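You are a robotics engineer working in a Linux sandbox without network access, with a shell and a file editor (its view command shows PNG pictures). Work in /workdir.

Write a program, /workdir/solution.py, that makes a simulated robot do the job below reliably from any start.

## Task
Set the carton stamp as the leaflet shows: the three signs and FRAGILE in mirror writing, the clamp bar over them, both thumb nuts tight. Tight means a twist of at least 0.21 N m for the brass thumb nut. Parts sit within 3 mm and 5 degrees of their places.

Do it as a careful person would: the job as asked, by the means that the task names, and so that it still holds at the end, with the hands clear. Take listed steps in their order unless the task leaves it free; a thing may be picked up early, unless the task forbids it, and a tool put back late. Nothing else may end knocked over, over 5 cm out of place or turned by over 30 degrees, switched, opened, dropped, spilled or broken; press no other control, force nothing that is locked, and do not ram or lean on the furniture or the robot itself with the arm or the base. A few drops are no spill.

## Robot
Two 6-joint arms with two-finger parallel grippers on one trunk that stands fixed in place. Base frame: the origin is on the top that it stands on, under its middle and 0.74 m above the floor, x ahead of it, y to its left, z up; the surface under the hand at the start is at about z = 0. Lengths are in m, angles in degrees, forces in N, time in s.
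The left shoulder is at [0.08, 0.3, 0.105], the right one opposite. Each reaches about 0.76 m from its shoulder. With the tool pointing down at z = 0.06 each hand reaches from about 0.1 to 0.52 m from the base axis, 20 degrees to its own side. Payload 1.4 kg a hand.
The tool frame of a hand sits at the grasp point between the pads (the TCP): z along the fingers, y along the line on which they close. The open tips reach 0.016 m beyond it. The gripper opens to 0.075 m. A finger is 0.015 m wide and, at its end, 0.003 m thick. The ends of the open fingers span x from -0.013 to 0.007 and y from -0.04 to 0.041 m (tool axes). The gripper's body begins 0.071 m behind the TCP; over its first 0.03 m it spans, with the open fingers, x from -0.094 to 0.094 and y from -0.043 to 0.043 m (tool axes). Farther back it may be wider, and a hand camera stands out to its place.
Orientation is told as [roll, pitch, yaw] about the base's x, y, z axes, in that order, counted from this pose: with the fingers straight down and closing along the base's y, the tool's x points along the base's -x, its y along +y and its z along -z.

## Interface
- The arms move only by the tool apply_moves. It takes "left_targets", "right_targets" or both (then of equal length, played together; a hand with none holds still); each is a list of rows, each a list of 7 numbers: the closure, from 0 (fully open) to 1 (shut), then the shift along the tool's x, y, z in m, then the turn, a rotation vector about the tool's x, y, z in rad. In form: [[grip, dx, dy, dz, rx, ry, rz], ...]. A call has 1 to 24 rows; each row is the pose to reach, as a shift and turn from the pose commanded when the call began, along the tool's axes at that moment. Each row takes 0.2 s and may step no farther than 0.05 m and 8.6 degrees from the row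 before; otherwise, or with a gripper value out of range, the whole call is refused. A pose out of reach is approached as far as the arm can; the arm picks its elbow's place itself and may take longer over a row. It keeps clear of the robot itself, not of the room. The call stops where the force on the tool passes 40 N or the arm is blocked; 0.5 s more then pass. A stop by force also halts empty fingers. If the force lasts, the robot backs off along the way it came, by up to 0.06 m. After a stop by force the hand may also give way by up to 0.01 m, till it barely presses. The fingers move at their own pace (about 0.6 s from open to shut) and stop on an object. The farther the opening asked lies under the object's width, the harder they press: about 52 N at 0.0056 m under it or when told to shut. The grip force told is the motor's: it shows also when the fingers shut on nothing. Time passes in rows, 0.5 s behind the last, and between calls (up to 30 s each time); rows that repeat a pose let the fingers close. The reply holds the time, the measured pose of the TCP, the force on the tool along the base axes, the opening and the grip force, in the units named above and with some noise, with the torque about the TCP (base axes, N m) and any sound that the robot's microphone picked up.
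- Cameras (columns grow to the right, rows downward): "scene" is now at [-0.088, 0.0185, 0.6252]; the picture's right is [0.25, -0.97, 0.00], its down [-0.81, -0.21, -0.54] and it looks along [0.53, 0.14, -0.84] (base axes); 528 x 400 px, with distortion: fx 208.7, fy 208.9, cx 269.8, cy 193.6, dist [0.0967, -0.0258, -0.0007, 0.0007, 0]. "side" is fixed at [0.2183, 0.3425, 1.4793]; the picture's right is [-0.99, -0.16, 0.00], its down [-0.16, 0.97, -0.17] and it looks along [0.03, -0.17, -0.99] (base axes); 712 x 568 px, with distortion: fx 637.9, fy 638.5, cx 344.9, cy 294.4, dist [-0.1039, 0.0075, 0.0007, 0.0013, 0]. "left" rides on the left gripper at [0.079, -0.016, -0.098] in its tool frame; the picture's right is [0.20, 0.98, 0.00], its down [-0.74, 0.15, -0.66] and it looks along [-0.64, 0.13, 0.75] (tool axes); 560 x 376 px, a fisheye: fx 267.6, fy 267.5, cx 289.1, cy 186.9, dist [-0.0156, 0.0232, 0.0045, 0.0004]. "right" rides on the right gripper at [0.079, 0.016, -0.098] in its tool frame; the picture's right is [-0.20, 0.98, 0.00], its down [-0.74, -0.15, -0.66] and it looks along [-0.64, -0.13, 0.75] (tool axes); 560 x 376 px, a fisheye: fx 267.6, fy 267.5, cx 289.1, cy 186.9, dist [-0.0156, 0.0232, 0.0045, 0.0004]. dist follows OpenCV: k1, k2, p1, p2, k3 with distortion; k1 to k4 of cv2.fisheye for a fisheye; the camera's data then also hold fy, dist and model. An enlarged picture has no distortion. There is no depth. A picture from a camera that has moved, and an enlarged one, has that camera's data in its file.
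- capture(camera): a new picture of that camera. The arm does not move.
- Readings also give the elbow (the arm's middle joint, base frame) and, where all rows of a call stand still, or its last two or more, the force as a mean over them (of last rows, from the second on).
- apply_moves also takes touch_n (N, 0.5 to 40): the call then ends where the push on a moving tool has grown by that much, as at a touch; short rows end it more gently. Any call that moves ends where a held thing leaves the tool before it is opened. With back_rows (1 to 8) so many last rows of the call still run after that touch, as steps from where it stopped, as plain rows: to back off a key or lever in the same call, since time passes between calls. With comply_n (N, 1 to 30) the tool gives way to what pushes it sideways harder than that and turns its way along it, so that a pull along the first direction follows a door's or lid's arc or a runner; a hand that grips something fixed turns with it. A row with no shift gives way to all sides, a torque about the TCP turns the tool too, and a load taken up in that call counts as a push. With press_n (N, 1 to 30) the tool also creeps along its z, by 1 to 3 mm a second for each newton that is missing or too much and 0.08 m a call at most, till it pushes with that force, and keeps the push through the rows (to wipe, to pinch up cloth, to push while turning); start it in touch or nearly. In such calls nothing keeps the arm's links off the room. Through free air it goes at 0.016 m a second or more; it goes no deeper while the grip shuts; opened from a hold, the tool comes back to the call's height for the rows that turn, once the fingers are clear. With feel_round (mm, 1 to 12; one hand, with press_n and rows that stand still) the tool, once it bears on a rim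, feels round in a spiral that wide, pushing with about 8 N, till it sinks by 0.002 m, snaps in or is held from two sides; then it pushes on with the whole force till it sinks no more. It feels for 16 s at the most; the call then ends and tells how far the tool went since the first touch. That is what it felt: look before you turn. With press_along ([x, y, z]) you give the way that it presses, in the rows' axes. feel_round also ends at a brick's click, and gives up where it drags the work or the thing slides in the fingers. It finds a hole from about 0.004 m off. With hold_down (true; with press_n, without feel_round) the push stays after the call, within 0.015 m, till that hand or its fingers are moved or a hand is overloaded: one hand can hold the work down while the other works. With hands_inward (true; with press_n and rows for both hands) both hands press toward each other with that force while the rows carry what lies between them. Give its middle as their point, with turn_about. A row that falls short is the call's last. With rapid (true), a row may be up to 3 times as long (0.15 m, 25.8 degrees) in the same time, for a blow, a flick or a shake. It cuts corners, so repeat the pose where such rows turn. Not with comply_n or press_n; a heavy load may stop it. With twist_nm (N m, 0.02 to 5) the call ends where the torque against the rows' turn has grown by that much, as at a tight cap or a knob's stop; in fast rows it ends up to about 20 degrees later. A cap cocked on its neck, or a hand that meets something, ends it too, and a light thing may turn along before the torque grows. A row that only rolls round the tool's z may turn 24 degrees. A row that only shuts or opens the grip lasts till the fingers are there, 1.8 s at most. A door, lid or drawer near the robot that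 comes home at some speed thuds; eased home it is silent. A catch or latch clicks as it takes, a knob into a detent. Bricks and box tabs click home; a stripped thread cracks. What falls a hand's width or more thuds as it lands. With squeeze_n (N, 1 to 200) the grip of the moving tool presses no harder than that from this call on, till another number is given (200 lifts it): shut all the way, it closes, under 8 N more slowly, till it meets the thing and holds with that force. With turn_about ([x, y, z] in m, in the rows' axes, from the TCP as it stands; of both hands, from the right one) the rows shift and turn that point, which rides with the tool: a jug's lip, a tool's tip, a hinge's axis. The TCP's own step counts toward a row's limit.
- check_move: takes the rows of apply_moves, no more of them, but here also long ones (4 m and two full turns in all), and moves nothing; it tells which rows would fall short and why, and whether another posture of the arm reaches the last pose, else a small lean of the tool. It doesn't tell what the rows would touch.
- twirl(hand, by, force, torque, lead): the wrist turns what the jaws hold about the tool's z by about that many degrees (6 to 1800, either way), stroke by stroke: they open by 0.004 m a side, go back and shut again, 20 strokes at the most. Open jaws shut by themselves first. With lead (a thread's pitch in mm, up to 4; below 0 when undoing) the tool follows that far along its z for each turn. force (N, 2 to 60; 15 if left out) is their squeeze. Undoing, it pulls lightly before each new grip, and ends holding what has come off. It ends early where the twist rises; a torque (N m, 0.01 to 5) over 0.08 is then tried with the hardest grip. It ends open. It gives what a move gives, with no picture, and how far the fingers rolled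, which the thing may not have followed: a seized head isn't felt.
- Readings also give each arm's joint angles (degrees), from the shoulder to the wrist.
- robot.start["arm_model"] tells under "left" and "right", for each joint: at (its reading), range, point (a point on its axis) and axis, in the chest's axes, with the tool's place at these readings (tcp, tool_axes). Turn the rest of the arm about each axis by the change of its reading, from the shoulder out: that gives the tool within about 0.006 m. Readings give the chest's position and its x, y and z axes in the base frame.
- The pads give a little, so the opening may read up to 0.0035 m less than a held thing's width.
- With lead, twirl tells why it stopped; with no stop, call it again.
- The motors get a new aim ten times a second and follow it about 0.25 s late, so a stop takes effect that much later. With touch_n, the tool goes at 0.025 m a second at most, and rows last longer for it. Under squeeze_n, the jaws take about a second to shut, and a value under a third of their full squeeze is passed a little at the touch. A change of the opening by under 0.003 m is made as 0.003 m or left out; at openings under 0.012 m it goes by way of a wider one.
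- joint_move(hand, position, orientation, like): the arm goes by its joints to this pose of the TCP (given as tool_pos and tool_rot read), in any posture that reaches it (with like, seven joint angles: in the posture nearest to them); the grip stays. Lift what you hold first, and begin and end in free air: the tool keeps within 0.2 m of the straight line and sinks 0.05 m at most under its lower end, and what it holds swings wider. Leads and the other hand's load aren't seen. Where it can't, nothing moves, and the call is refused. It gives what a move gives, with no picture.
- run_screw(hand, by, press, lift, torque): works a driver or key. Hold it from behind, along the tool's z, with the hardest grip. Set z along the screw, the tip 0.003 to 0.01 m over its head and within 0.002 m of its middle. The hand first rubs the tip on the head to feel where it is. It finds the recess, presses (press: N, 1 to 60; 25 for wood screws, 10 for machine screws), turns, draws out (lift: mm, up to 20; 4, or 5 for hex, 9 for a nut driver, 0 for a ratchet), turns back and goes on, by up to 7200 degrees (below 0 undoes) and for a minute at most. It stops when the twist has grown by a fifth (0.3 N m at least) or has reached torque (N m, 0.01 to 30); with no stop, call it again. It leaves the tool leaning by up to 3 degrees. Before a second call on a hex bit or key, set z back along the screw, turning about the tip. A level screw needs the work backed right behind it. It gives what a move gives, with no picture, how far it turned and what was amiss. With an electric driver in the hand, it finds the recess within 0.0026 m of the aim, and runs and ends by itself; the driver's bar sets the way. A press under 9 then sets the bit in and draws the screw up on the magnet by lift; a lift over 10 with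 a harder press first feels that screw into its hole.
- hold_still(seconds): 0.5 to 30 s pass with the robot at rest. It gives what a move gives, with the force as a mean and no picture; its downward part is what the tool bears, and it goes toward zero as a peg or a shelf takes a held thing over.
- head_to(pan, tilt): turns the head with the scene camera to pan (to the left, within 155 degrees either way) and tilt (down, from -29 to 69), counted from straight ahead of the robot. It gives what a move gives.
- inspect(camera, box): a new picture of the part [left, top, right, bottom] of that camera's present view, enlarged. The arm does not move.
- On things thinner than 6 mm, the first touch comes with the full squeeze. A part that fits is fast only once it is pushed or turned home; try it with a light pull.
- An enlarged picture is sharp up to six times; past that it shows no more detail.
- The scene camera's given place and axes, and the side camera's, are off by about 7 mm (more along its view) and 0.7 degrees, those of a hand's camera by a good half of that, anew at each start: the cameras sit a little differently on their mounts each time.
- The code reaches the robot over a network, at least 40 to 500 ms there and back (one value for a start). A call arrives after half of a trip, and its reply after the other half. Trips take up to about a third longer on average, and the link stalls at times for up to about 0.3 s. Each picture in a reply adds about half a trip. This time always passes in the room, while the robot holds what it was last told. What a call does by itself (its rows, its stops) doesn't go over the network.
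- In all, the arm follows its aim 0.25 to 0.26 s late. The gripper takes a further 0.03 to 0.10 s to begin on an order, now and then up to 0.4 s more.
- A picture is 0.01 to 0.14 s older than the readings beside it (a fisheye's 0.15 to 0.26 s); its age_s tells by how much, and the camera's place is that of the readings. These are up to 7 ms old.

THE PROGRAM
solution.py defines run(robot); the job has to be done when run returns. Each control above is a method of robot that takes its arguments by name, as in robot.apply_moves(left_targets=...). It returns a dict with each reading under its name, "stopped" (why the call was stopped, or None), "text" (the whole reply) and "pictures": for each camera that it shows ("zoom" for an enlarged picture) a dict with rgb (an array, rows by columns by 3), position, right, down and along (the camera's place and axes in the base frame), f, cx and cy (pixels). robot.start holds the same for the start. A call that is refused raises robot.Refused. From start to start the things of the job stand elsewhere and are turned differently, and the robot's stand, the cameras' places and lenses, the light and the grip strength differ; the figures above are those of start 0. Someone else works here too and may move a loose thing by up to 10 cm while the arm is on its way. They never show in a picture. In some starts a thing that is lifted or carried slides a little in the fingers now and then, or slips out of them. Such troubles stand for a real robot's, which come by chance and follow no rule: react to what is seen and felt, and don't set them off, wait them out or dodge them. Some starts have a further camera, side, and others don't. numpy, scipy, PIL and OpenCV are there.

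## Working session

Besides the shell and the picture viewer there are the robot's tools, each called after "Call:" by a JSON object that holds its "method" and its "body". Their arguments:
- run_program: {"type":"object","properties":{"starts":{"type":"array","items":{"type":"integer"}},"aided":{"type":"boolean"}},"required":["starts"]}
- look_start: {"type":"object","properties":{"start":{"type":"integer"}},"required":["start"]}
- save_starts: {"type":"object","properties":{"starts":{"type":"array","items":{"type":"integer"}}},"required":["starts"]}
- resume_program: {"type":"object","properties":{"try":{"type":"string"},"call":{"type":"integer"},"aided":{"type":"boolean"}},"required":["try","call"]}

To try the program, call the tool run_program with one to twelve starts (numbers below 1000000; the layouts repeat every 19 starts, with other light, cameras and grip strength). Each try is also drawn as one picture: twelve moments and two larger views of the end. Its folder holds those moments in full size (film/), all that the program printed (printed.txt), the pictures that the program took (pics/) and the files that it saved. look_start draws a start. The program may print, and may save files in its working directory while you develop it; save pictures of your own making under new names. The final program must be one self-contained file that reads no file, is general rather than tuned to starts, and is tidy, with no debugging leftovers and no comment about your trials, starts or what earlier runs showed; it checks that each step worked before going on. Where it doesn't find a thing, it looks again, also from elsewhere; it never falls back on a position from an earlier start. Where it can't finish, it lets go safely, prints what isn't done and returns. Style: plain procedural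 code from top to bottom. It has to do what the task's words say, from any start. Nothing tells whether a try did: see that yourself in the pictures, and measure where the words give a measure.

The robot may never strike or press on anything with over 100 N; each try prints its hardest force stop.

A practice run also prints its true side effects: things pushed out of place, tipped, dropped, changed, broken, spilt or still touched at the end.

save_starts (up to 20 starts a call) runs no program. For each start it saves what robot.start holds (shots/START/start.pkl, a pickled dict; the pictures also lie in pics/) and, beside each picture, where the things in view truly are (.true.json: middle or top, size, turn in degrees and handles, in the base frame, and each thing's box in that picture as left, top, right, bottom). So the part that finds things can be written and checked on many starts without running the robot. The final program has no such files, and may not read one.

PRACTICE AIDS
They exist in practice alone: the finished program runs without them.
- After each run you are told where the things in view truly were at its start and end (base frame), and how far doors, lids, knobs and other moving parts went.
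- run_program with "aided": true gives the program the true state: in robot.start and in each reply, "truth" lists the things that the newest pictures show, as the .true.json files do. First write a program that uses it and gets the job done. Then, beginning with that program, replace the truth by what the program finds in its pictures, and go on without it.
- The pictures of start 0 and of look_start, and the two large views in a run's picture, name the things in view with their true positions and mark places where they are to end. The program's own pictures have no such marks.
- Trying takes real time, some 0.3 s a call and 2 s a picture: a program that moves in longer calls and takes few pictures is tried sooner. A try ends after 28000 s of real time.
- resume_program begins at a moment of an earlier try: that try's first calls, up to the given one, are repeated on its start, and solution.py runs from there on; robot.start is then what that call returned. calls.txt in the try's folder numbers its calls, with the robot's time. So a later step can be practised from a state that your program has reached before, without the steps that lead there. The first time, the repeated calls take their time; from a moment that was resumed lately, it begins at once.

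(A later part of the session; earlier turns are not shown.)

```bash
cd /workdir && ls && wc -l src/*.py && cat build.sh
```

```text
__pycache__
blk1.py
blk2.py
blk3.py
blk4.py
build.sh
ch1.py
core.py
dev_solution.py
dev_truth.py
dv.py
ed.py
exlib.py
fit.py
g1.py
g2.py
geo.py
km.py
m1.py
m2.py
m3.py
m4.py
m5.py
m6.py
m7.py
m8.py
m9.py
mont.py
pics
runs
shots
solution.py
src
start0
t1.py
t10.py
t11.py
t12.py
t13.py
t2.py
t3.py
t4.py
t5.py
t6.py
t7.py
t8.py
t9.py
v
xp.py
   20 src/p1_head.py
  292 src/p2_math.py
   63 src/p3_shapes.py
  149 src/p4_models.py
  156 src/p5_arm.py
  201 src/p6_find.py
  101 src/p6_strays.py
   68 src/p7_see.py
  179 src/p8_plan.py
  135 src/p9_survey.py
  175 src/pa_grasp.py
  338 src/pb_steps.py
   57 src/pz_run.py
 1934 total
#!/bin/sh
cd /workdir && python3 - <<'P'
import glob
open('core.py','w').write('\n'.join(open(f).read().rstrip('\n')+'\n\n' for f in sorted(glob.glob('src/p*.py'))).rstrip('\n')+'\n')
P
```

```bash
cd /workdir && cat src/p1_head.py src/p2_math.py src/p3_shapes.py
```

```text
"""Sets the carton stamp: three signs, FRAGILE, the clamp bar and two thumb nuts.

The head camera finds the parts. Each arm measures its own errors against the type chase, and
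every grasp and every insertion is aimed with the hand camera by fitting the part's known shape
to the edges in the picture. Lengths are in m and angles in degrees unless said otherwise.
"""
import functools
import itertools
import math

import cv2
import numpy as np
from numpy.linalg import inv, norm
from scipy.ndimage import gaussian_filter
from scipy.optimize import least_squares
from scipy.spatial import ConvexHull
from scipy.spatial.transform import Rotation

MM = 0.001

# ---------------------------------------------------------------- poses and cameras


def turn(axis, degrees):
    """Rotation matrix about the axis "x", "y" or "z"."""
    return cv2.Rodrigues(np.eye(3)["xyz".index(axis)] * np.radians(degrees))[0]


def pose(position=(0, 0, 0), rotation=np.eye(3)):
    frame = np.eye(4)
    frame[:3, :3] = rotation
    frame[:3, 3] = position
    return frame


def flat_pose(x, y, yaw=0.0, z=0.0):
    return pose((x, y, z), turn("z", yaw))


def yaw_of(frame):
    return np.degrees(np.arctan2(frame[1, 0] - frame[0, 1], frame[0, 0] + frame[1, 1]))


def tilt_of(frame):
    return np.degrees(np.arccos(np.clip(frame[2, 2], -1, 1)))


def wrap(degrees, period=360):
    return (degrees + period / 2) % period - period / 2


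def raised(frame, height):
    return pose((0, 0, height)) @ frame


def from_vector(vector):
    """Pose from a shift and a rotation vector in rad."""
    return pose(vector[:3], cv2.Rodrigues(np.array(vector[3:], float))[0])


def to_vector(frame):
    return np.r_[frame[:3, 3], Rotation.from_matrix(frame[:3, :3]).as_rotvec()]


def place(frame, points):
    return np.asarray(points) @ frame[:3, :3].T + frame[:3, 3]


def unit(vectors):
    return vectors / (norm(vectors, axis=-1, keepdims=True) + 1e-12)


def camera_pose(picture):
    """The camera's pose in the base frame as the robot tells it."""
    axes = np.array([picture["right"], picture["down"], picture["along"]]).T
    return pose(picture["position"], Rotation.from_matrix(axes).as_matrix())


def project(picture, points):
    """Pixels of points that are given in the camera's frame."""
    x, y, z = points[..., 0], points[..., 1], points[..., 2]
    if picture.get("model") == "fisheye":
        k = picture["dist"]
        radius = np.hypot(x, y) + 1e-12
        angle = np.arctan2(radius, z)
        a2 = angle * angle
        scale = angle * (1 + a2 * (k[0] + a2 * (k[1] + a2 * (k[2] + a2 * k[3])))) / radius
        a, b = x * scale, y * scale
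    else:
        a, b = x / np.maximum(z, 1e-4), y / np.maximum(z, 1e-4)
        if picture.get("model") == "radial":
            k = picture["dist"]
            r2 = np.minimum(a * a + b * b, 3.5)
            scale = 1 + r2 * (k[0] + r2 * (k[1] + r2 * k[4]))
            a, b = (a * scale + 2 * k[2] * a * b + k[3] * (r2 + 2 * a * a),
                    b * scale + k[2] * (r2 + 2 * b * b) + 2 * k[3] * a * b)
    return np.stack([picture["f"] * a + picture["cx"],
                     picture.get("fy", picture["f"]) * b + picture["cy"]], -1)


def in_picture(picture, pixels, border=3):
    height, width = picture["rgb"].shape[:2]
    u, v = pixels[..., 0], pixels[..., 1]
    inside = (u > border) & (v > border) & (u < width - 1 - border) & (v < height - 1 - border)
    if picture.get("model") == "fisheye":
        inside &= np.hypot(u - picture["cx"], v - picture["cy"]) < 1.04 * picture["f"]
    return inside


def smoothed(picture):
    if "smooth" not in picture:
        sigma = 0.7 if "model" in picture else 1.0
        picture["smooth"] = cv2.GaussianBlur(picture["rgb"].astype(np.float32), (0, 0), sigma)
    return picture["smooth"]


def sample(image, pixels):
    pixels = np.clip(pixels, -10, 10000).astype(np.float32)
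    return cv2.remap(image, pixels[..., 0], pixels[..., 1], cv2.INTER_LINEAR,
                     borderMode=cv2.BORDER_REPLICATE)


# ---------------------------------------------------------------- fitting shapes to edges
# An edge point is a row: place (3), tangent (3), outward direction (3), the mix of red, green
# and blue that grows outward across the edge (3; zeros for any change), and a weight.

ANY = (0, 0, 0)
BRIGHTER = (0.2, 0.4, 0.4)
DARKER = (-0.33, -0.33, -0.33)
LESS_RED = (-0.3, 1.0, 0.0)
LESS_YELLOW = (-1.2, 0.0, 1.4)


def line_edges(start, end, outward, colour, step, trim=0.0, weight=1.0):
    start, end = np.array(start, float), np.array(end, float)
    length = norm(end - start)
    count = max(round((length - 2 * trim) / step), 1)
    along = trim + (np.arange(count) + 0.5) / count * (length - 2 * trim)
    tangent = (end - start) / length
    rest = np.r_[tangent, outward, colour, weight]
    return np.c_[start + along[:, None] * tangent, np.tile(rest, (count, 1))]


def rectangle_edges(centre, half_x, half_y, colour, step, trim, weight=1.0):
    x, y = np.array([half_x, 0, 0]), np.array([0, half_y, 0])
    return np.vstack([line_edges(centre + out - side, centre + out + side, unit(out), colour, step,
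                                 trim, weight) for out, side in ((x, y), (-x, y), (y, x), (-y, x))])


def circle_edges(centre, radius, colour, count, weight=1.0):
    angles = np.arange(count) * 2 * np.pi / count
    outward = np.c_[np.cos(angles), np.sin(angles), 0 * angles]
    tangent = np.c_[-outward[:, 1], outward[:, 0], 0 * angles]
    rest = np.tile(np.r_[colour, weight], (count, 1))
    return np.c_[centre + radius * outward, tangent, outward, rest]


def box_edges(half, low, high, rounding, eye, colour, step, creases=False, weight=1.0):
    """The outline of a box with rounded edges as seen from eye, on request with its creases."""
    middle = np.array([0, 0, (low + high) / 2])
    core = np.r_[half, (high - low) / 2] - rounding
    found = []
    for a, b, c in ((0, 1, 2), (1, 0, 2), (2, 0, 1)):
        for sign_b, sign_c in itertools.product((-1, 1), repeat=2):
            tangent, face_b, face_c = np.eye(3)[a], np.eye(3)[b] * sign_b, np.eye(3)[c] * sign_c
            centre = middle + face_b * core[b] + face_c * core[c]
            facing = [(eye - centre) @ face > 0 for face in (face_b, face_c)]
            if facing[0] != facing[1]:
                bulge = unit(np.cross(tangent, eye - centre))
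                bulge *= np.sign(bulge @ (face_b + face_c))
                outward, mix = bulge, colour
            elif facing[0] and creases:
                bulge, outward, mix = unit(face_b + face_c), face_b - face_c, ANY
            else:
                continue
            centre = centre + bulge * rounding
            found.append(line_edges(centre - tangent * core[a], centre + tangent * core[a], outward,
                                    mix, step, 0.5 * MM, weight))
    return np.vstack(found)


def outline_edges(corners, eye, colour, step, trim=0.0, weight=1.0):
    """The outline of a convex solid as seen from eye."""
    hull = ConvexHull(corners)
    facing = hull.equations @ np.r_[eye, 1] > 0
    found = [np.zeros((0, 13))]
    for face, side in zip(*np.nonzero(facing[:, None] & ~facing[hull.neighbors])):
        start, end = corners[np.delete(hull.simplices[face], side)]
        outward = unit(np.cross(end - start, eye - start))
        outward *= np.sign(outward @ (start - corners.mean(0)))
        found.append(line_edges(start, end, outward, colour, step, trim, weight))
    return np.vstack(found)


def moved_edges(frame, edges):
    rotation = frame[:3, :3].T
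    return np.c_[place(frame, edges[:, :3]), edges[:, 3:6] @ rotation, edges[:, 6:9] @ rotation,
                 edges[:, 9:]]


def box_corners(low, high):
    return np.array(list(itertools.product(*zip(low, high))), float)


def hidden(points, eye, solids):
    """Which points lie behind or in one of the convex solids, each given by its corners."""
    behind = np.zeros(len(points), bool)
    for corners in solids:
        planes = ConvexHull(corners).equations
        start = points @ planes[:, :3].T + planes[:, 3]
        rate = (eye - points) @ planes[:, :3].T
        meet = -start / np.where(abs(rate) < 1e-12, 1e-12, rate)
        enter = np.where(rate < 0, meet, 0).max(1)
        leave = np.where(rate >= 0, meet, 1).min(1)
        behind |= np.maximum(enter, 0) < np.minimum(leave, 1)
    return behind


def edge_pixels(picture, edges):
    """Pixels, tangents and outward normals of edges that are given in the camera's frame."""
    pixels = project(picture, edges[:, :3])
    tangents = unit(project(picture, edges[:, :3] + 1e-4 * edges[:, 3:6]) - pixels)
    outward = project(picture, edges[:, :3] + 1e-4 * edges[:, 6:9]) - pixels
    normals = np.c_[tangents[:, 1], -tangents[:, 0]]
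    normals[(normals * outward).sum(1) < 0] *= -1
    return pixels, tangents, normals


def edge_strength(change, level, colour):
    """Relative change of colour per pixel, of the kind that each edge point expects."""
    wanted = (change * colour).sum(-1)
    return np.where(colour.any(-1), wanted, norm(change, axis=-1) * 0.58) / (level + 12)


def fit_shape(picture, shape, start, spread, reaches, solids=(), pivot=None, guess=None, faint=0.06):
    """Fits a shape to the edges in a picture.

    shape(eye) gives the edge points seen from eye. start is the expected pose in the camera's
    frame and spread its uncertainty (3 shifts in m, 3 turns in degrees) about the pivot frame.
    Each of reaches is one search across the edges, in pixels. solids hide what lies behind them.
    The result holds the pose, the share of the edge points that were met, and their number.
    """
    pivot = start if pivot is None else pivot
    local = inv(pivot) @ start
    spread = np.maximum(np.r_[spread[:3], np.radians(spread[3:])], 1e-6)
    state = np.zeros(6) if guess is None else to_vector(inv(pivot) @ guess @ inv(local))
    image = smoothed(picture)
    result = dict(pose=start, share=0.0, met=0.0)
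    for reach in reaches:
        frame = pivot @ from_vector(state) @ local
        edges = shape(inv(frame)[:3, 3])
        seen = moved_edges(frame, edges)
        usable = in_picture(picture, project(picture, seen[:, :3]))
        usable &= ~hidden(seen[:, :3], np.zeros(3), solids)
        if usable.sum() < 8:
            return result
        edges, seen = edges[usable], seen[usable]
        pixels, tangents, normals = edge_pixels(picture, seen)
        offsets = np.arange(-reach - 1.5, reach + 1.6, 0.5)
        across = pixels[:, None] + offsets[:, None] * normals[:, None]
        profile = sum(sample(image, across + k * tangents[:, None]) for k in range(-2, 3)) / 5
        level = profile[:, 2:-2].mean(-1)
        strength = edge_strength((profile[:, 4:] - profile[:, :-4]) / 2, level, edges[:, None, 9:12])
        slope = strength * (level + 12)
        before, here, after = slope[:, :-2], slope[:, 1:-1], slope[:, 2:]
        peaks = (here >= before) & (here > after) & (here > 0)
        places = offsets[3:-3] + 0.25 * (before - after) / np.minimum(before - 2 * here + after, -1e-6)
        quality = np.where(peaks, np.tanh(strength[:, 1:-1] / faint) ** 2, 0)
        points, index = place(local, edges[:, :3]), np.arange(len(edges))
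        finest = max(0.6, 0.17 * MM * picture["f"] / norm(frame[:3, 3]))
        for width in np.maximum(reach * np.array([0.6, 0.4, 0.3, 0.25]), finest):
            shifts = [((project(picture, place(pivot @ from_vector(state + nudge), points)) - pixels)
                       * normals).sum(1) for nudge in np.r_[np.zeros((1, 6)), 1e-5 * np.eye(6)]]
            jacobian = (np.array(shifts[1:]) - shifts[0]).T / 1e-5
            misses = places - shifts[0][:, None]
            matches = quality * np.exp(-0.5 * (misses / width) ** 2)
            best = matches.argmax(1)
            miss, match = misses[index, best], matches[index, best]
            weights = match * edges[:, 12] / max(width, 1.0) ** 2 / 2
            information = jacobian.T @ (jacobian * weights[:, None]) + np.diag(spread ** -2)
            state = state + np.linalg.solve(information, jacobian.T @ (weights * miss) - state / spread ** 2)
        met = match @ edges[:, 12]
        result = dict(pose=pivot @ from_vector(state) @ local, share=met / edges[:, 12].sum(), met=met,
                      edges=edges, match=match, miss=miss, information=information)
    return result


def likely_turns(picture, edges, reach, count):
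    """The turns of the camera that best lay edges (in its frame) on the picture's edges."""
    pixels, _, normals = edge_pixels(picture, edges)
    image = cv2.GaussianBlur(smoothed(picture), (0, 0), 1.3)
    rows, columns = np.indices(image.shape[:2])
    valid = in_picture(picture, np.dstack([columns, rows]))[..., None]
    level = image.mean(-1, keepdims=True) + 12
    border = ((2 * reach + 2,) * 2,) * 2 + ((0, 0),)
    by_u, by_v = (np.pad(cv2.Sobel(image, cv2.CV_32F, *order) / 8 * valid / level, border)
                  for order in ((1, 0), (0, 1)))
    size = 2 * reach + 1
    votes = np.zeros((size, size), np.float32)
    near = ((pixels > -reach) & (pixels < np.array(image.shape[1::-1]) + reach)).all(1)
    for (u, v), normal, edge in zip(np.round(pixels[near]).astype(int) + reach + 2,
                                    normals[near].astype(np.float32), edges[near].astype(np.float32)):
        change = by_u[v:v + size, u:u + size] * normal[0] + by_v[v:v + size, u:u + size] * normal[1]
        strength = change @ edge[9:12] if edge[9:12].any() else abs(change[..., 1])
        votes += edge[12] * np.clip(strength, -0.025, 0.05)
    turns = []
    for _ in range(count):
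        v, u = np.unravel_index(votes.argmax(), votes.shape)
        cv2.circle(votes, (int(u), int(v)), 6, -1e9, -1)
        turns.append(from_vector(np.array([0, 0, 0, reach - v, u - reach, 0]) / picture["f"]))
    return turns

# ---------------------------------------------------------------- the parts

# Outlines of the red faces in mm (right, up) as seen from above; holes run clockwise.
GLYPHS = {
    "F": [[(6.4, 9.15), (-6.6, 9.15), (-6.6, 5.9), (3.6, 5.9), (3.6, 1.6), (-4.5, 1.6), (-4.5, -1.6),
           (3.6, -1.6), (3.6, -9.15), (6.4, -9.15)]],
    "R": [[(6.6, 9.15), (-0.5, 9.15), (-2.6, 8.9), (-4.7, 7.9), (-6.2, 6.4), (-6.9, 4.4), (-6.8, 2.5),
           (-6.2, 0.7), (-4.8, -0.8), (-3, -1.8), (-7.1, -7.8), (-4.7, -9.5), (0.3, -2.2), (3.75, -2.2),
           (3.75, -9.15), (6.6, -9.15)],
          [(3.75, 1.1), (-0.3, 1.1), (-2.6, 1.6), (-4, 2.6), (-4, 4.3), (-2.6, 5.5), (-0.3, 5.9), (3.75, 5.9)]],
    "A": [[(1.65, 9.1), (-1.65, 9.1), (-7.35, -8.4), (-4.65, -9.25), (-3.05, -4.75), (3.05, -4.75),
           (4.65, -9.25), (7.35, -8.4)],
          [(1.9, -1.3), (-1.9, -1.3), (0, 4.6)]],
    "G": [[(-5.9, 5.9), (-3.9, 3.7), (-1.8, 5.4), (0.1, 6), (1.8, 5.6), (3.4, 3.9), (4.3, 1.2), (4.3, -1.3),
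           (3.4, -3.8), (1.8, -5.5), (0.1, -6), (-1.7, -5.4), (-3.1, -4), (-4, -2.1), (-0.2, -2), (-0.2, 1.2),
           (-6.9, 1.2), (-6.8, -3.1), (-5.8, -5.4), (-4.1, -7.5), (-2.1, -8.7), (0.1, -9.1), (2.2, -8.7),
           (4.3, -7.5), (6, -5.4), (7.1, -2.9), (7.4, 0), (7.1, 2.8), (6, 5.5), (4.3, 7.6), (2.2, 8.8),
           (0, 9.2), (-2, 8.9), (-3.9, 7.8)]],
    "I": [[(4, 9.15), (-4, 9.15), (-4, 5.9), (-1.45, 5.9), (-1.45, -5.9), (-4, -5.9), (-4, -9.15), (4, -9.15),
           (4, -5.9), (1.45, -5.9), (1.45, 5.9), (4, 5.9)]],
    "L": [[(6.4, 9.15), (3.55, 9.15), (3.55, -5.9), (-6.7, -5.9), (-6.7, -9.15), (6.4, -9.15)]],
    "E": [[(6.45, 9.15), (-6.7, 9.15), (-6.7, 5.9), (3.6, 5.9), (3.6, 1.6), (-4.5, 1.6), (-4.5, -1.6),
           (3.6, -1.6), (3.6, -5.9), (-6.7, -5.9), (-6.7, -9.15), (6.45, -9.15)]],
    "K": [[(6.1, 9.15), (3.25, 9.15), (3.25, 2.1), (-5.5, 9.4), (-7.6, 6.9), (0.2, 0), (-7.6, -6.9),
           (-5.5, -9.4), (3.25, -2.1), (3.25, -9.15), (6.1, -9.15)]],
    "P": [[(6.5, 9.15), (-1.1, 9.15), (-3.2, 8.8), (-5.2, 7.8), (-6.6, 6.2), (-7.3, 4.3), (-7.3, 2.6),
           (-6.6, 0.8), (-5.1, -0.8), (-3.2, -1.8), (-1.1, -2.2), (3.65, -2.2), (3.65, -9.15), (6.5, -9.15)],
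          [(3.65, 1.1), (-1, 1.1), (-3, 1.6), (-4.4, 2.7), (-4.4, 4.2), (-3, 5.4), (-1, 5.9), (3.65, 5.9)]],
    "glass": [[(8, 14.9), (-8, 14.9), (-8, 6.4), (-7.6, 3.2), (-6.15, 0.3), (-4, -1.7), (-1.5, -2.7),
               (-1.5, -11.2), (-7.6, -14.9), (7.6, -14.9), (1.5, -11.2), (1.5, -2.7), (4, -1.7), (6.15, 0.3),
               (7.6, 3.2), (8, 6.4)]],
    "umbrella": [[(15, 2.1), (14.25, 5.8), (12.1, 9), (8.9, 11.6), (5, 13.2), (1.25, 13.8), (1.15, 15.7),
                  (0, 16.4), (-1.15, 15.7), (-1.25, 13.8), (-5, 13.2), (-8.9, 11.6), (-12.1, 9), (-14.25, 5.8),
                  (-15, 2.1), (-1.25, 2.1), (-1.25, -10.2), (-0.7, -12.5), (1.4, -14.4), (3.8, -15),
                  (6.2, -14.2), (8, -12.3), (8.4, -9.7), (7.2, -8.4), (5.9, -9.3), (5.4, -11.4), (3.8, -12.2),
                  (1.8, -11.5), (1.25, -10), (1.25, 2.1)]],
    "arrows": [[(-7.5, 14.8), (-13.4, 4.1), (-9.7, 4.1), (-9.7, -8.9), (-5.3, -8.9), (-5.3, 4.1), (-1.6, 4.1)],
               [(7.5, 14.8), (1.6, 4.1), (5.3, 4.1), (5.3, -8.9), (9.7, -8.9), (9.7, 4.1), (13.4, 4.1)],
               [(14, -11.7), (-14, -11.7), (-14, -14.9), (14, -14.9)]],
}
SIGNS = ("glass", "umbrella", "arrows")
WORD = "FRAGILE"

# A block's frame: x toward the top of its glyph, y to the left, z up from its sole.
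SHOULDER_Z, FACE_Z, GLYPH_Z, FOOT_ROUND = 9.5 * MM, 25 * MM, 28 * MM, 1.5 * MM

# The chase's frame: x from the letters toward the signs, y to the left, z up from its sole.
CHASE_HALF, PLATE_Z, FLOOR_Z, STUD_Z = np.array([59, 150]) * MM, 14 * MM, 5 * MM, 31 * MM
POCKETS = {name: flat_pose(26.05 * MM, (1 - i) * 58 * MM, 0, FLOOR_Z) for i, name in enumerate(SIGNS)}
POCKETS.update({name: flat_pose(-33.07 * MM, (i - 3) * 25.4 * MM, 0, FLOOR_Z)
                for i, name in enumerate(WORD)})
STUDS = np.array([(-7, 128.5, 0), (-7, -128.5, 0)]) * MM

# The bar's frame: y along it, z up from its sole. The nut's frame: z up from its sole.
BAR_HALF, BAR_Z, KNOB_RADIUS, KNOB_Z = np.array([14, 143]) * MM, 6 * MM, 8 * MM, 17 * MM
NUT_RADIUS, NUT_Z = 14 * MM, 11 * MM
NUTS = ("first nut", "second nut")
# The bar's place on the chase, and a nut's height where its thread starts and where it is home.
BAR_SEAT, NUT_START_Z, NUT_SEAT_Z = pose(STUDS.mean(0) + (0, 0, PLATE_Z)), 27.5 * MM, PLATE_Z + BAR_Z

# Sections of a finger in the tool frame, in mm: z, least x, greatest x, thickness.
FINGER = ((15.7, -4.4, 6.5, 2.9), (-10, -30, 6.5, 7.4), (-58, -85, 9, 27))
TIPS = np.array([1, 0, 16]) * MM
```

```bash
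cd /workdir && cat src/p4_models.py src/p5_arm.py
```

```text
# ---------------------------------------------------------------- the parts' edges


def block_size(name):
    """Half the length and width of the block's foot, and half the length of its top."""
    return np.array((22, 20, 18) if name in SIGNS else (15, 11, 11)) * MM


def glyph_loops(name):
    return [np.array([(up, -right) for right, up in loop]) * MM for loop in GLYPHS[name]]


def glyph_covers(name, points):
    """Which points of the block's xy plane lie on the glyph."""
    inside = np.zeros(len(points), bool)
    x, y = points[:, :1], points[:, 1:2]
    for loop in glyph_loops(name):
        (x0, y0), (x1, y1) = loop.T, np.roll(loop, -1, 0).T
        crossing = ((y0 > y) != (y1 > y)) & (x < x0 + (y - y0) * (x1 - x0) / (y1 - y0 + 1e-12))
        inside ^= crossing.sum(1) % 2 == 1
    return inside


def behind_glyph(name, points, eye):
    covered = np.zeros(len(points), bool)
    for z in np.linspace(FACE_Z, GLYPH_Z, 4) if eye[2] > GLYPH_Z else ():
        share = (z - points[:, 2:]) / (eye[2] - points[:, 2:])
        covered |= glyph_covers(name, points + share * (eye - points))
    return covered


def block_solids(name, swell=0.0):
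    """The block's foot and its top."""
    half_x, half_y, top_x = block_size(name) + swell
    return [box_corners((-half_x, -half_y, -swell), (half_x, half_y, SHOULDER_Z + swell)),
            box_corners((-top_x, -half_y, SHOULDER_Z - 2 * MM), (top_x, half_y, FACE_Z + swell))]


def block_edges(name, eye, body=1.0):
    """The outline of the raised glyph and, with the weight body, the edges of the wood."""
    half_x, half_y, top_x = block_size(name)
    step = 1.5 * MM if name in SIGNS else 1.0 * MM
    found = []
    for loop in glyph_loops(name):
        for start, end in zip(loop, np.roll(loop, -1, 0)):
            outward = unit(np.array([end[1] - start[1], start[0] - end[0], 0]))
            z = FACE_Z if (eye[:2] - start) @ outward[:2] > 0 else GLYPH_Z
            found.append(line_edges((*start, z), (*end, z), outward, LESS_RED, step, 0.25 * MM))
    edges = np.vstack(found)
    edges = edges[~behind_glyph(name, edges[:, :3] + 0.5 * MM * edges[:, 6:9], eye) & (eye[2] > GLYPH_Z)]
    if not body:
        return edges
    foot = box_edges((half_x, half_y), 0, SHOULDER_Z, FOOT_ROUND, eye, LESS_YELLOW, step, eye[2] < FACE_Z, body)
    top = box_edges((top_x, half_y), 0, FACE_Z, 0.3 * MM, eye, LESS_YELLOW, step, True, body)
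    foot_solid, top_solid = block_solids(name, 0.3 * MM)
    wood = np.vstack([foot[~hidden(foot[:, :3], eye, [top_solid])], top[~hidden(top[:, :3], eye, [foot_solid])]])
    return np.vstack([edges, wood[~behind_glyph(name, wood[:, :3], eye)]])


def prism(radius, low, high, count, centre=(0, 0, 0)):
    angles = (np.arange(count) + 0.5) * 2 * np.pi / count
    return centre + np.array([(radius * np.cos(a), radius * np.sin(a), z)
                              for a in angles for z in (low, high)])


def part_box(name):
    """The lowest and the highest corner of the box round a part."""
    if name in GLYPHS:
        half, height = block_size(name)[:2], GLYPH_Z
    else:
        half, height = {"bar": (BAR_HALF, BAR_Z), "chase": (CHASE_HALF, PLATE_Z)}.get(
            name, (np.full(2, NUT_RADIUS), NUT_Z))
    return np.r_[-half, 0], np.r_[half, height]


def part_solids(name):
    """Convex solids that together cover a part."""
    if name in NUTS:
        return [prism(NUT_RADIUS, 0, NUT_Z, 12)]
    knob = [prism(KNOB_RADIUS, BAR_Z, KNOB_Z, 12)] if name == "bar" else []
    return [box_corners(*part_box(name))] + knob


def part_middle(name):
    return np.mean(part_box(name), 0)


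def lowest(name, frame):
    """The height of a part's lowest point."""
    return place(frame, np.vstack(block_solids(name) if name in GLYPHS else part_solids(name)))[:, 2].min()


def nut_edges(eye):
    outline = outline_edges(prism(NUT_RADIUS, 0, NUT_Z, 12), eye, LESS_YELLOW, MM, 0.3 * MM)
    holes = [circle_edges((0, 0, z), 4.3 * MM, ANY, 24) for z in (0, NUT_Z) if (eye[2] - z) * (z - MM) > 0]
    return np.vstack([outline, *holes])


def bar_edges(eye):
    knob = prism(KNOB_RADIUS, BAR_Z, KNOB_Z - 0.5 * MM, 24)
    flat = box_edges(BAR_HALF, 0, BAR_Z, 0, eye, ANY, 4 * MM, True, 0.6)
    holes = [circle_edges((0, y, BAR_Z), 4.75 * MM, ANY, 24) for y in STUDS[:, 1]]
    return np.vstack([flat[~hidden(flat[:, :3], eye, [knob])], *holes,
                      outline_edges(knob, eye, BRIGHTER, MM)])


def chase_edges(eye, filled=(), covers=()):
    """The rims of the empty pockets, the plate's edges and the glyphs that are set."""
    top = np.array([0, 0, PLATE_Z])
    found = [rectangle_edges(top, *CHASE_HALF, ANY, 4 * MM, 8 * MM, 0.6)]
    solids = [prism(5 * MM, PLATE_Z, STUD_Z, 6, stud) for stud in STUDS] + list(covers)
    for name, pocket in POCKETS.items():
        half_x, half_y, top_x = block_size(name)
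        if name in filled:
            glyph = moved_edges(pocket, block_edges(name, place(inv(pocket), eye), 0))[::2]
            glyph[:, 12] = 0.4
            found.append(glyph)
            solids.append(place(pocket, box_corners((-top_x - MM, -half_y - MM, 0),
                                                    (top_x + MM, half_y + MM, FACE_Z - 0.1 * MM))))
        else:
            found.append(rectangle_edges(np.r_[pocket[:2, 3], PLATE_Z], half_x + 0.25 * MM,
                                         half_y + 0.25 * MM, BRIGHTER, 3 * MM, 1.5 * MM))
    edges = np.vstack(found)
    return edges[~hidden(edges[:, :3], eye, solids)]


def part_edges(name, eye):
    if name in GLYPHS:
        return block_edges(name, eye)
    return bar_edges(eye) if name == "bar" else nut_edges(eye)


def finger_corners(opening, sections, swell=0.0):
    """Both fingers in the tool frame, from sections (z, least x, greatest x, thickness) in mm."""
    corners = np.array([(x, y, z + swell) for z, low, high, thickness in sections
                        for x in (low - swell, high + swell) for y in (0.3 - swell, thickness + swell)])
    return [(corners * MM + (0, opening / 2, 0)) * (1, sign, 1) for sign in (1, -1)]


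def fingertip_edges(opening, eye):
    edges = np.vstack([outline_edges(corners, eye, BRIGHTER, 0.7 * MM, 0.3 * MM)
                       for corners in finger_corners(opening, FINGER[:2])])
    return edges[edges[:, 2] > -7 * MM]


def hand_solids(opening):
    """What the hand hides from its own camera, in the tool frame."""
    body = box_corners((-0.1, -0.09, -0.1), (0.022, 0.09, -0.056))
    return (finger_corners(opening, FINGER[:2], 0.7) + finger_corners(opening, FINGER[1:], 1.5) + [body])
# ---------------------------------------------------------------- the arms
# A "read" pose is one as the motors tell it and as the rows command it. All other poses are true
# ones, in a frame in which the table top is z = 0. Each arm's measured errors link the two.

DOWN = np.diag([-1.0, 1.0, -1.0])
WRIST = np.array([-0.044, 0, -0.1663])
LINKS = np.array([0.264, 0.25225, 0.074])
ELBOW_BEND = 13.76
JOINT_LOW = np.array([-148, -88, 2, -88, 2, -118])
JOINT_HIGH = np.array([173, 118, 175, 88, 178, 118])
# By friction a joint stays put within SLACK of its aim, and it ends a slow move LAG behind it.
SLACK = np.array([0.5, 1.3, 1.3, 0.9, 0.7, 0.85])
LAG = np.array([0.25, 0.65, 0.5, 0.47, 0.32, 0.35])
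SINKING = np.array([1, 1, 1, -1, 1, 1])
FULL_OPENING = 0.075
# The expected size of an arm's errors: its stand (6), joint zeros (6), sag (3), camera mount (6).
ERROR_SIZES = np.r_[[10 * MM] * 3, np.radians([1, 1, 1.5]), [1, 1.5, 2, 2.5, 2.5, 2.5], [0.7, 0.7, 1],
                    [0.3 * MM, 0.3 * MM, 0.5 * MM], np.radians([0.3] * 3)]


def shoulder(arm):
    return np.array([0.06, 0.3 * arm["side"], 0.105])


def link_angles(joints):
    return np.radians(np.cumsum(joints[1:4]) - (0, ELBOW_BEND, 0))


def tool_pose(arm, joints):
    side, angles = arm["side"], link_angles(joints)
    swing = turn("z", -side * joints[0])
    wrist = shoulder(arm) + swing @ (0.02 + LINKS @ np.sin(angles), 0, LINKS @ np.cos(angles))
    rotation = (swing @ turn("y", sum(joints[1:4]) - 180) @ turn("x", side * (joints[4] - 90))
                @ turn("z", side * joints[5]) @ DOWN)
    return pose(wrist - rotation @ WRIST, rotation)


def joint_angles(arm, tool):
    """The joint angles for a pose; one that is too far away gives an elbow beyond its limit."""
    side = arm["side"]
    x, y, z = place(tool, WRIST) - shoulder(arm)
    swing = math.degrees(math.atan2(y, x))
    hand = turn("z", -swing) @ tool[:3, :3] @ DOWN
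    pitch = math.atan2(hand[0, 2], hand[2, 2])
    out, up = math.hypot(x, y) - 0.02 + LINKS[2] * math.sin(pitch), z + LINKS[2] * math.cos(pitch)
    cosine = (out * out + up * up - LINKS[0] ** 2 - LINKS[1] ** 2) / (2 * LINKS[0] * LINKS[1])
    bend = math.acos(max(cosine, -1)) if cosine < 1 else -1.0
    upper = math.atan2(out, up) - math.atan2(LINKS[1] * math.sin(bend), LINKS[0] + LINKS[1] * cosine)
    upper, elbow = math.degrees(upper), math.degrees(bend) + ELBOW_BEND
    return np.array([-side * swing, upper, elbow, math.degrees(pitch) + 180 - upper - elbow,
                     90 - side * math.degrees(math.asin(hand[1, 2])),
                     side * math.degrees(math.atan2(hand[1, 0], hand[1, 1]))])


def joint_errors(errors, joints):
    upper, fore, hand = np.sin(link_angles(joints))
    return errors[6:12] + np.r_[0, errors[12:15] * (upper + 0.6 * fore, fore, hand), 0, 0]


def true_tool(arm, joints, errors=None):
    errors = arm["errors"] if errors is None else errors
    return from_vector(errors[:6]) @ tool_pose(arm, joints + joint_errors(errors, joints))


def joints_for(arm, tool):
    """The joint readings at which the tool truly has this pose."""
    joints = joint_angles(arm, arm["from_world"] @ tool)
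    return joints - joint_errors(arm["errors"], joints - arm["errors"][6:12])


def joint_room(arm, tool):
    """How far the joints are from their limits, and the elbow from straight, in degrees."""
    joints = joints_for(arm, tool)
    return min((joints - JOINT_LOW).min(), (JOINT_HIGH - joints).min(), joints[2] - 30)


def take_reading(arm, reply):
    angles = reply[arm["name"] + "_tool_rot"]
    rotation = Rotation.from_euler("xyz", angles, degrees=True).as_matrix() @ DOWN
    arm["read"] = pose(reply[arm["name"] + "_tool_pos"], rotation)
    arm["width"] = reply[arm["name"] + "_grip_width"]
    arm["reply"] = reply


def where(arm):
    """The true pose of the tool."""
    return true_tool(arm, joint_angles(arm, arm["read"]))


def aimed(arm):
    """The true pose that the tool is told to have."""
    return true_tool(arm, joint_angles(arm, arm["aim"]))


def rows_for(arm, path):
    back = inv(arm["aim"])
    closure = float(np.clip(1 - arm["opening"] / FULL_OPENING, 0, 1))
    steps = np.array([to_vector(back @ tool_pose(arm, joints)) for joints in path])
    for before, after in zip(steps[:, 3:], steps[1:, 3:]):
        if norm(after - before) > np.pi:
            after -= 2 * np.pi * unit(after)
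    return {arm["name"] + "_targets": [[closure, *step] for step in steps.tolist()]}


def play(arm, path, **options):
    """Runs through a list of joint angles, one row each. Tells whether it got to the end."""
    for first in range(0, len(path), 24):
        rows = path[first:first + 24]
        reply = arm["robot"].apply_moves(**rows_for(arm, rows), **options)
        take_reading(arm, reply)
        arm["aim"] = tool_pose(arm, rows[-1])
        if reply["stopped"] or "short" in reply["text"]:
            arm["aim"], arm["adrift"] = arm["read"], True
            return False
    return True


def set_aim(arm):
    """Makes the robot's commanded pose a known one again after a stop. Only in free air."""
    angles = Rotation.from_matrix(arm["aim"][:3, :3] @ DOWN).as_euler("xyz", degrees=True)
    posture = np.insert(joint_angles(arm, arm["aim"]), 2, 0)
    try:
        take_reading(arm, arm["robot"].joint_move(
            hand=arm["name"], position=arm["aim"][:3, 3].tolist(), orientation=angles.tolist(),
            like=posture.tolist()))
        arm["adrift"] = False
    except arm["robot"].Refused:
        arm["aim"] = arm["read"]


def paced(arm, waypoints, stride=0.035, least=1):
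    """Rows through joint waypoints that begin and end gently; stride is the longest step."""
    waypoints = np.clip(waypoints, JOINT_LOW + 0.5, JOINT_HIGH - 0.5)
    waypoints = np.vstack([np.linspace(start, end, int(abs(end - start).max() / 4) + 2)
                           for start, end in zip(waypoints, waypoints[1:])])
    tools = [tool_pose(arm, joints) for joints in waypoints]
    steps = [to_vector(inv(before) @ after) for before, after in zip(tools, tools[1:])]
    way = np.r_[0, np.cumsum([max(norm(step[:3]) / stride, np.degrees(norm(step[3:])) / 7.5, 1e-6)
                              for step in steps])]
    count = max(math.ceil(way[-1]) + 2, least)
    speeds = np.minimum(np.minimum(np.arange(1, count + 1), np.arange(count, 0, -1)) / 3, 1)
    while speeds.sum() < way[-1]:
        speeds = np.insert(speeds, len(speeds) // 2, 1)
    marks = np.cumsum(speeds) / speeds.sum() * way[-1]
    return list(np.array([np.interp(marks, way, column) for column in np.transpose(waypoints)]).T)


def straight(arm, start, end, count=5):
    """Joint waypoints along the straight line between two true poses."""
    step = to_vector(inv(start) @ end)
    return [joints_for(arm, start @ from_vector(step * share)) for share in np.linspace(0, 1, count)]


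def set_grip(arm, opening, **options):
    arm["opening"] = opening
    return play(arm, [joint_angles(arm, arm["aim"])] * 2, **options)
```

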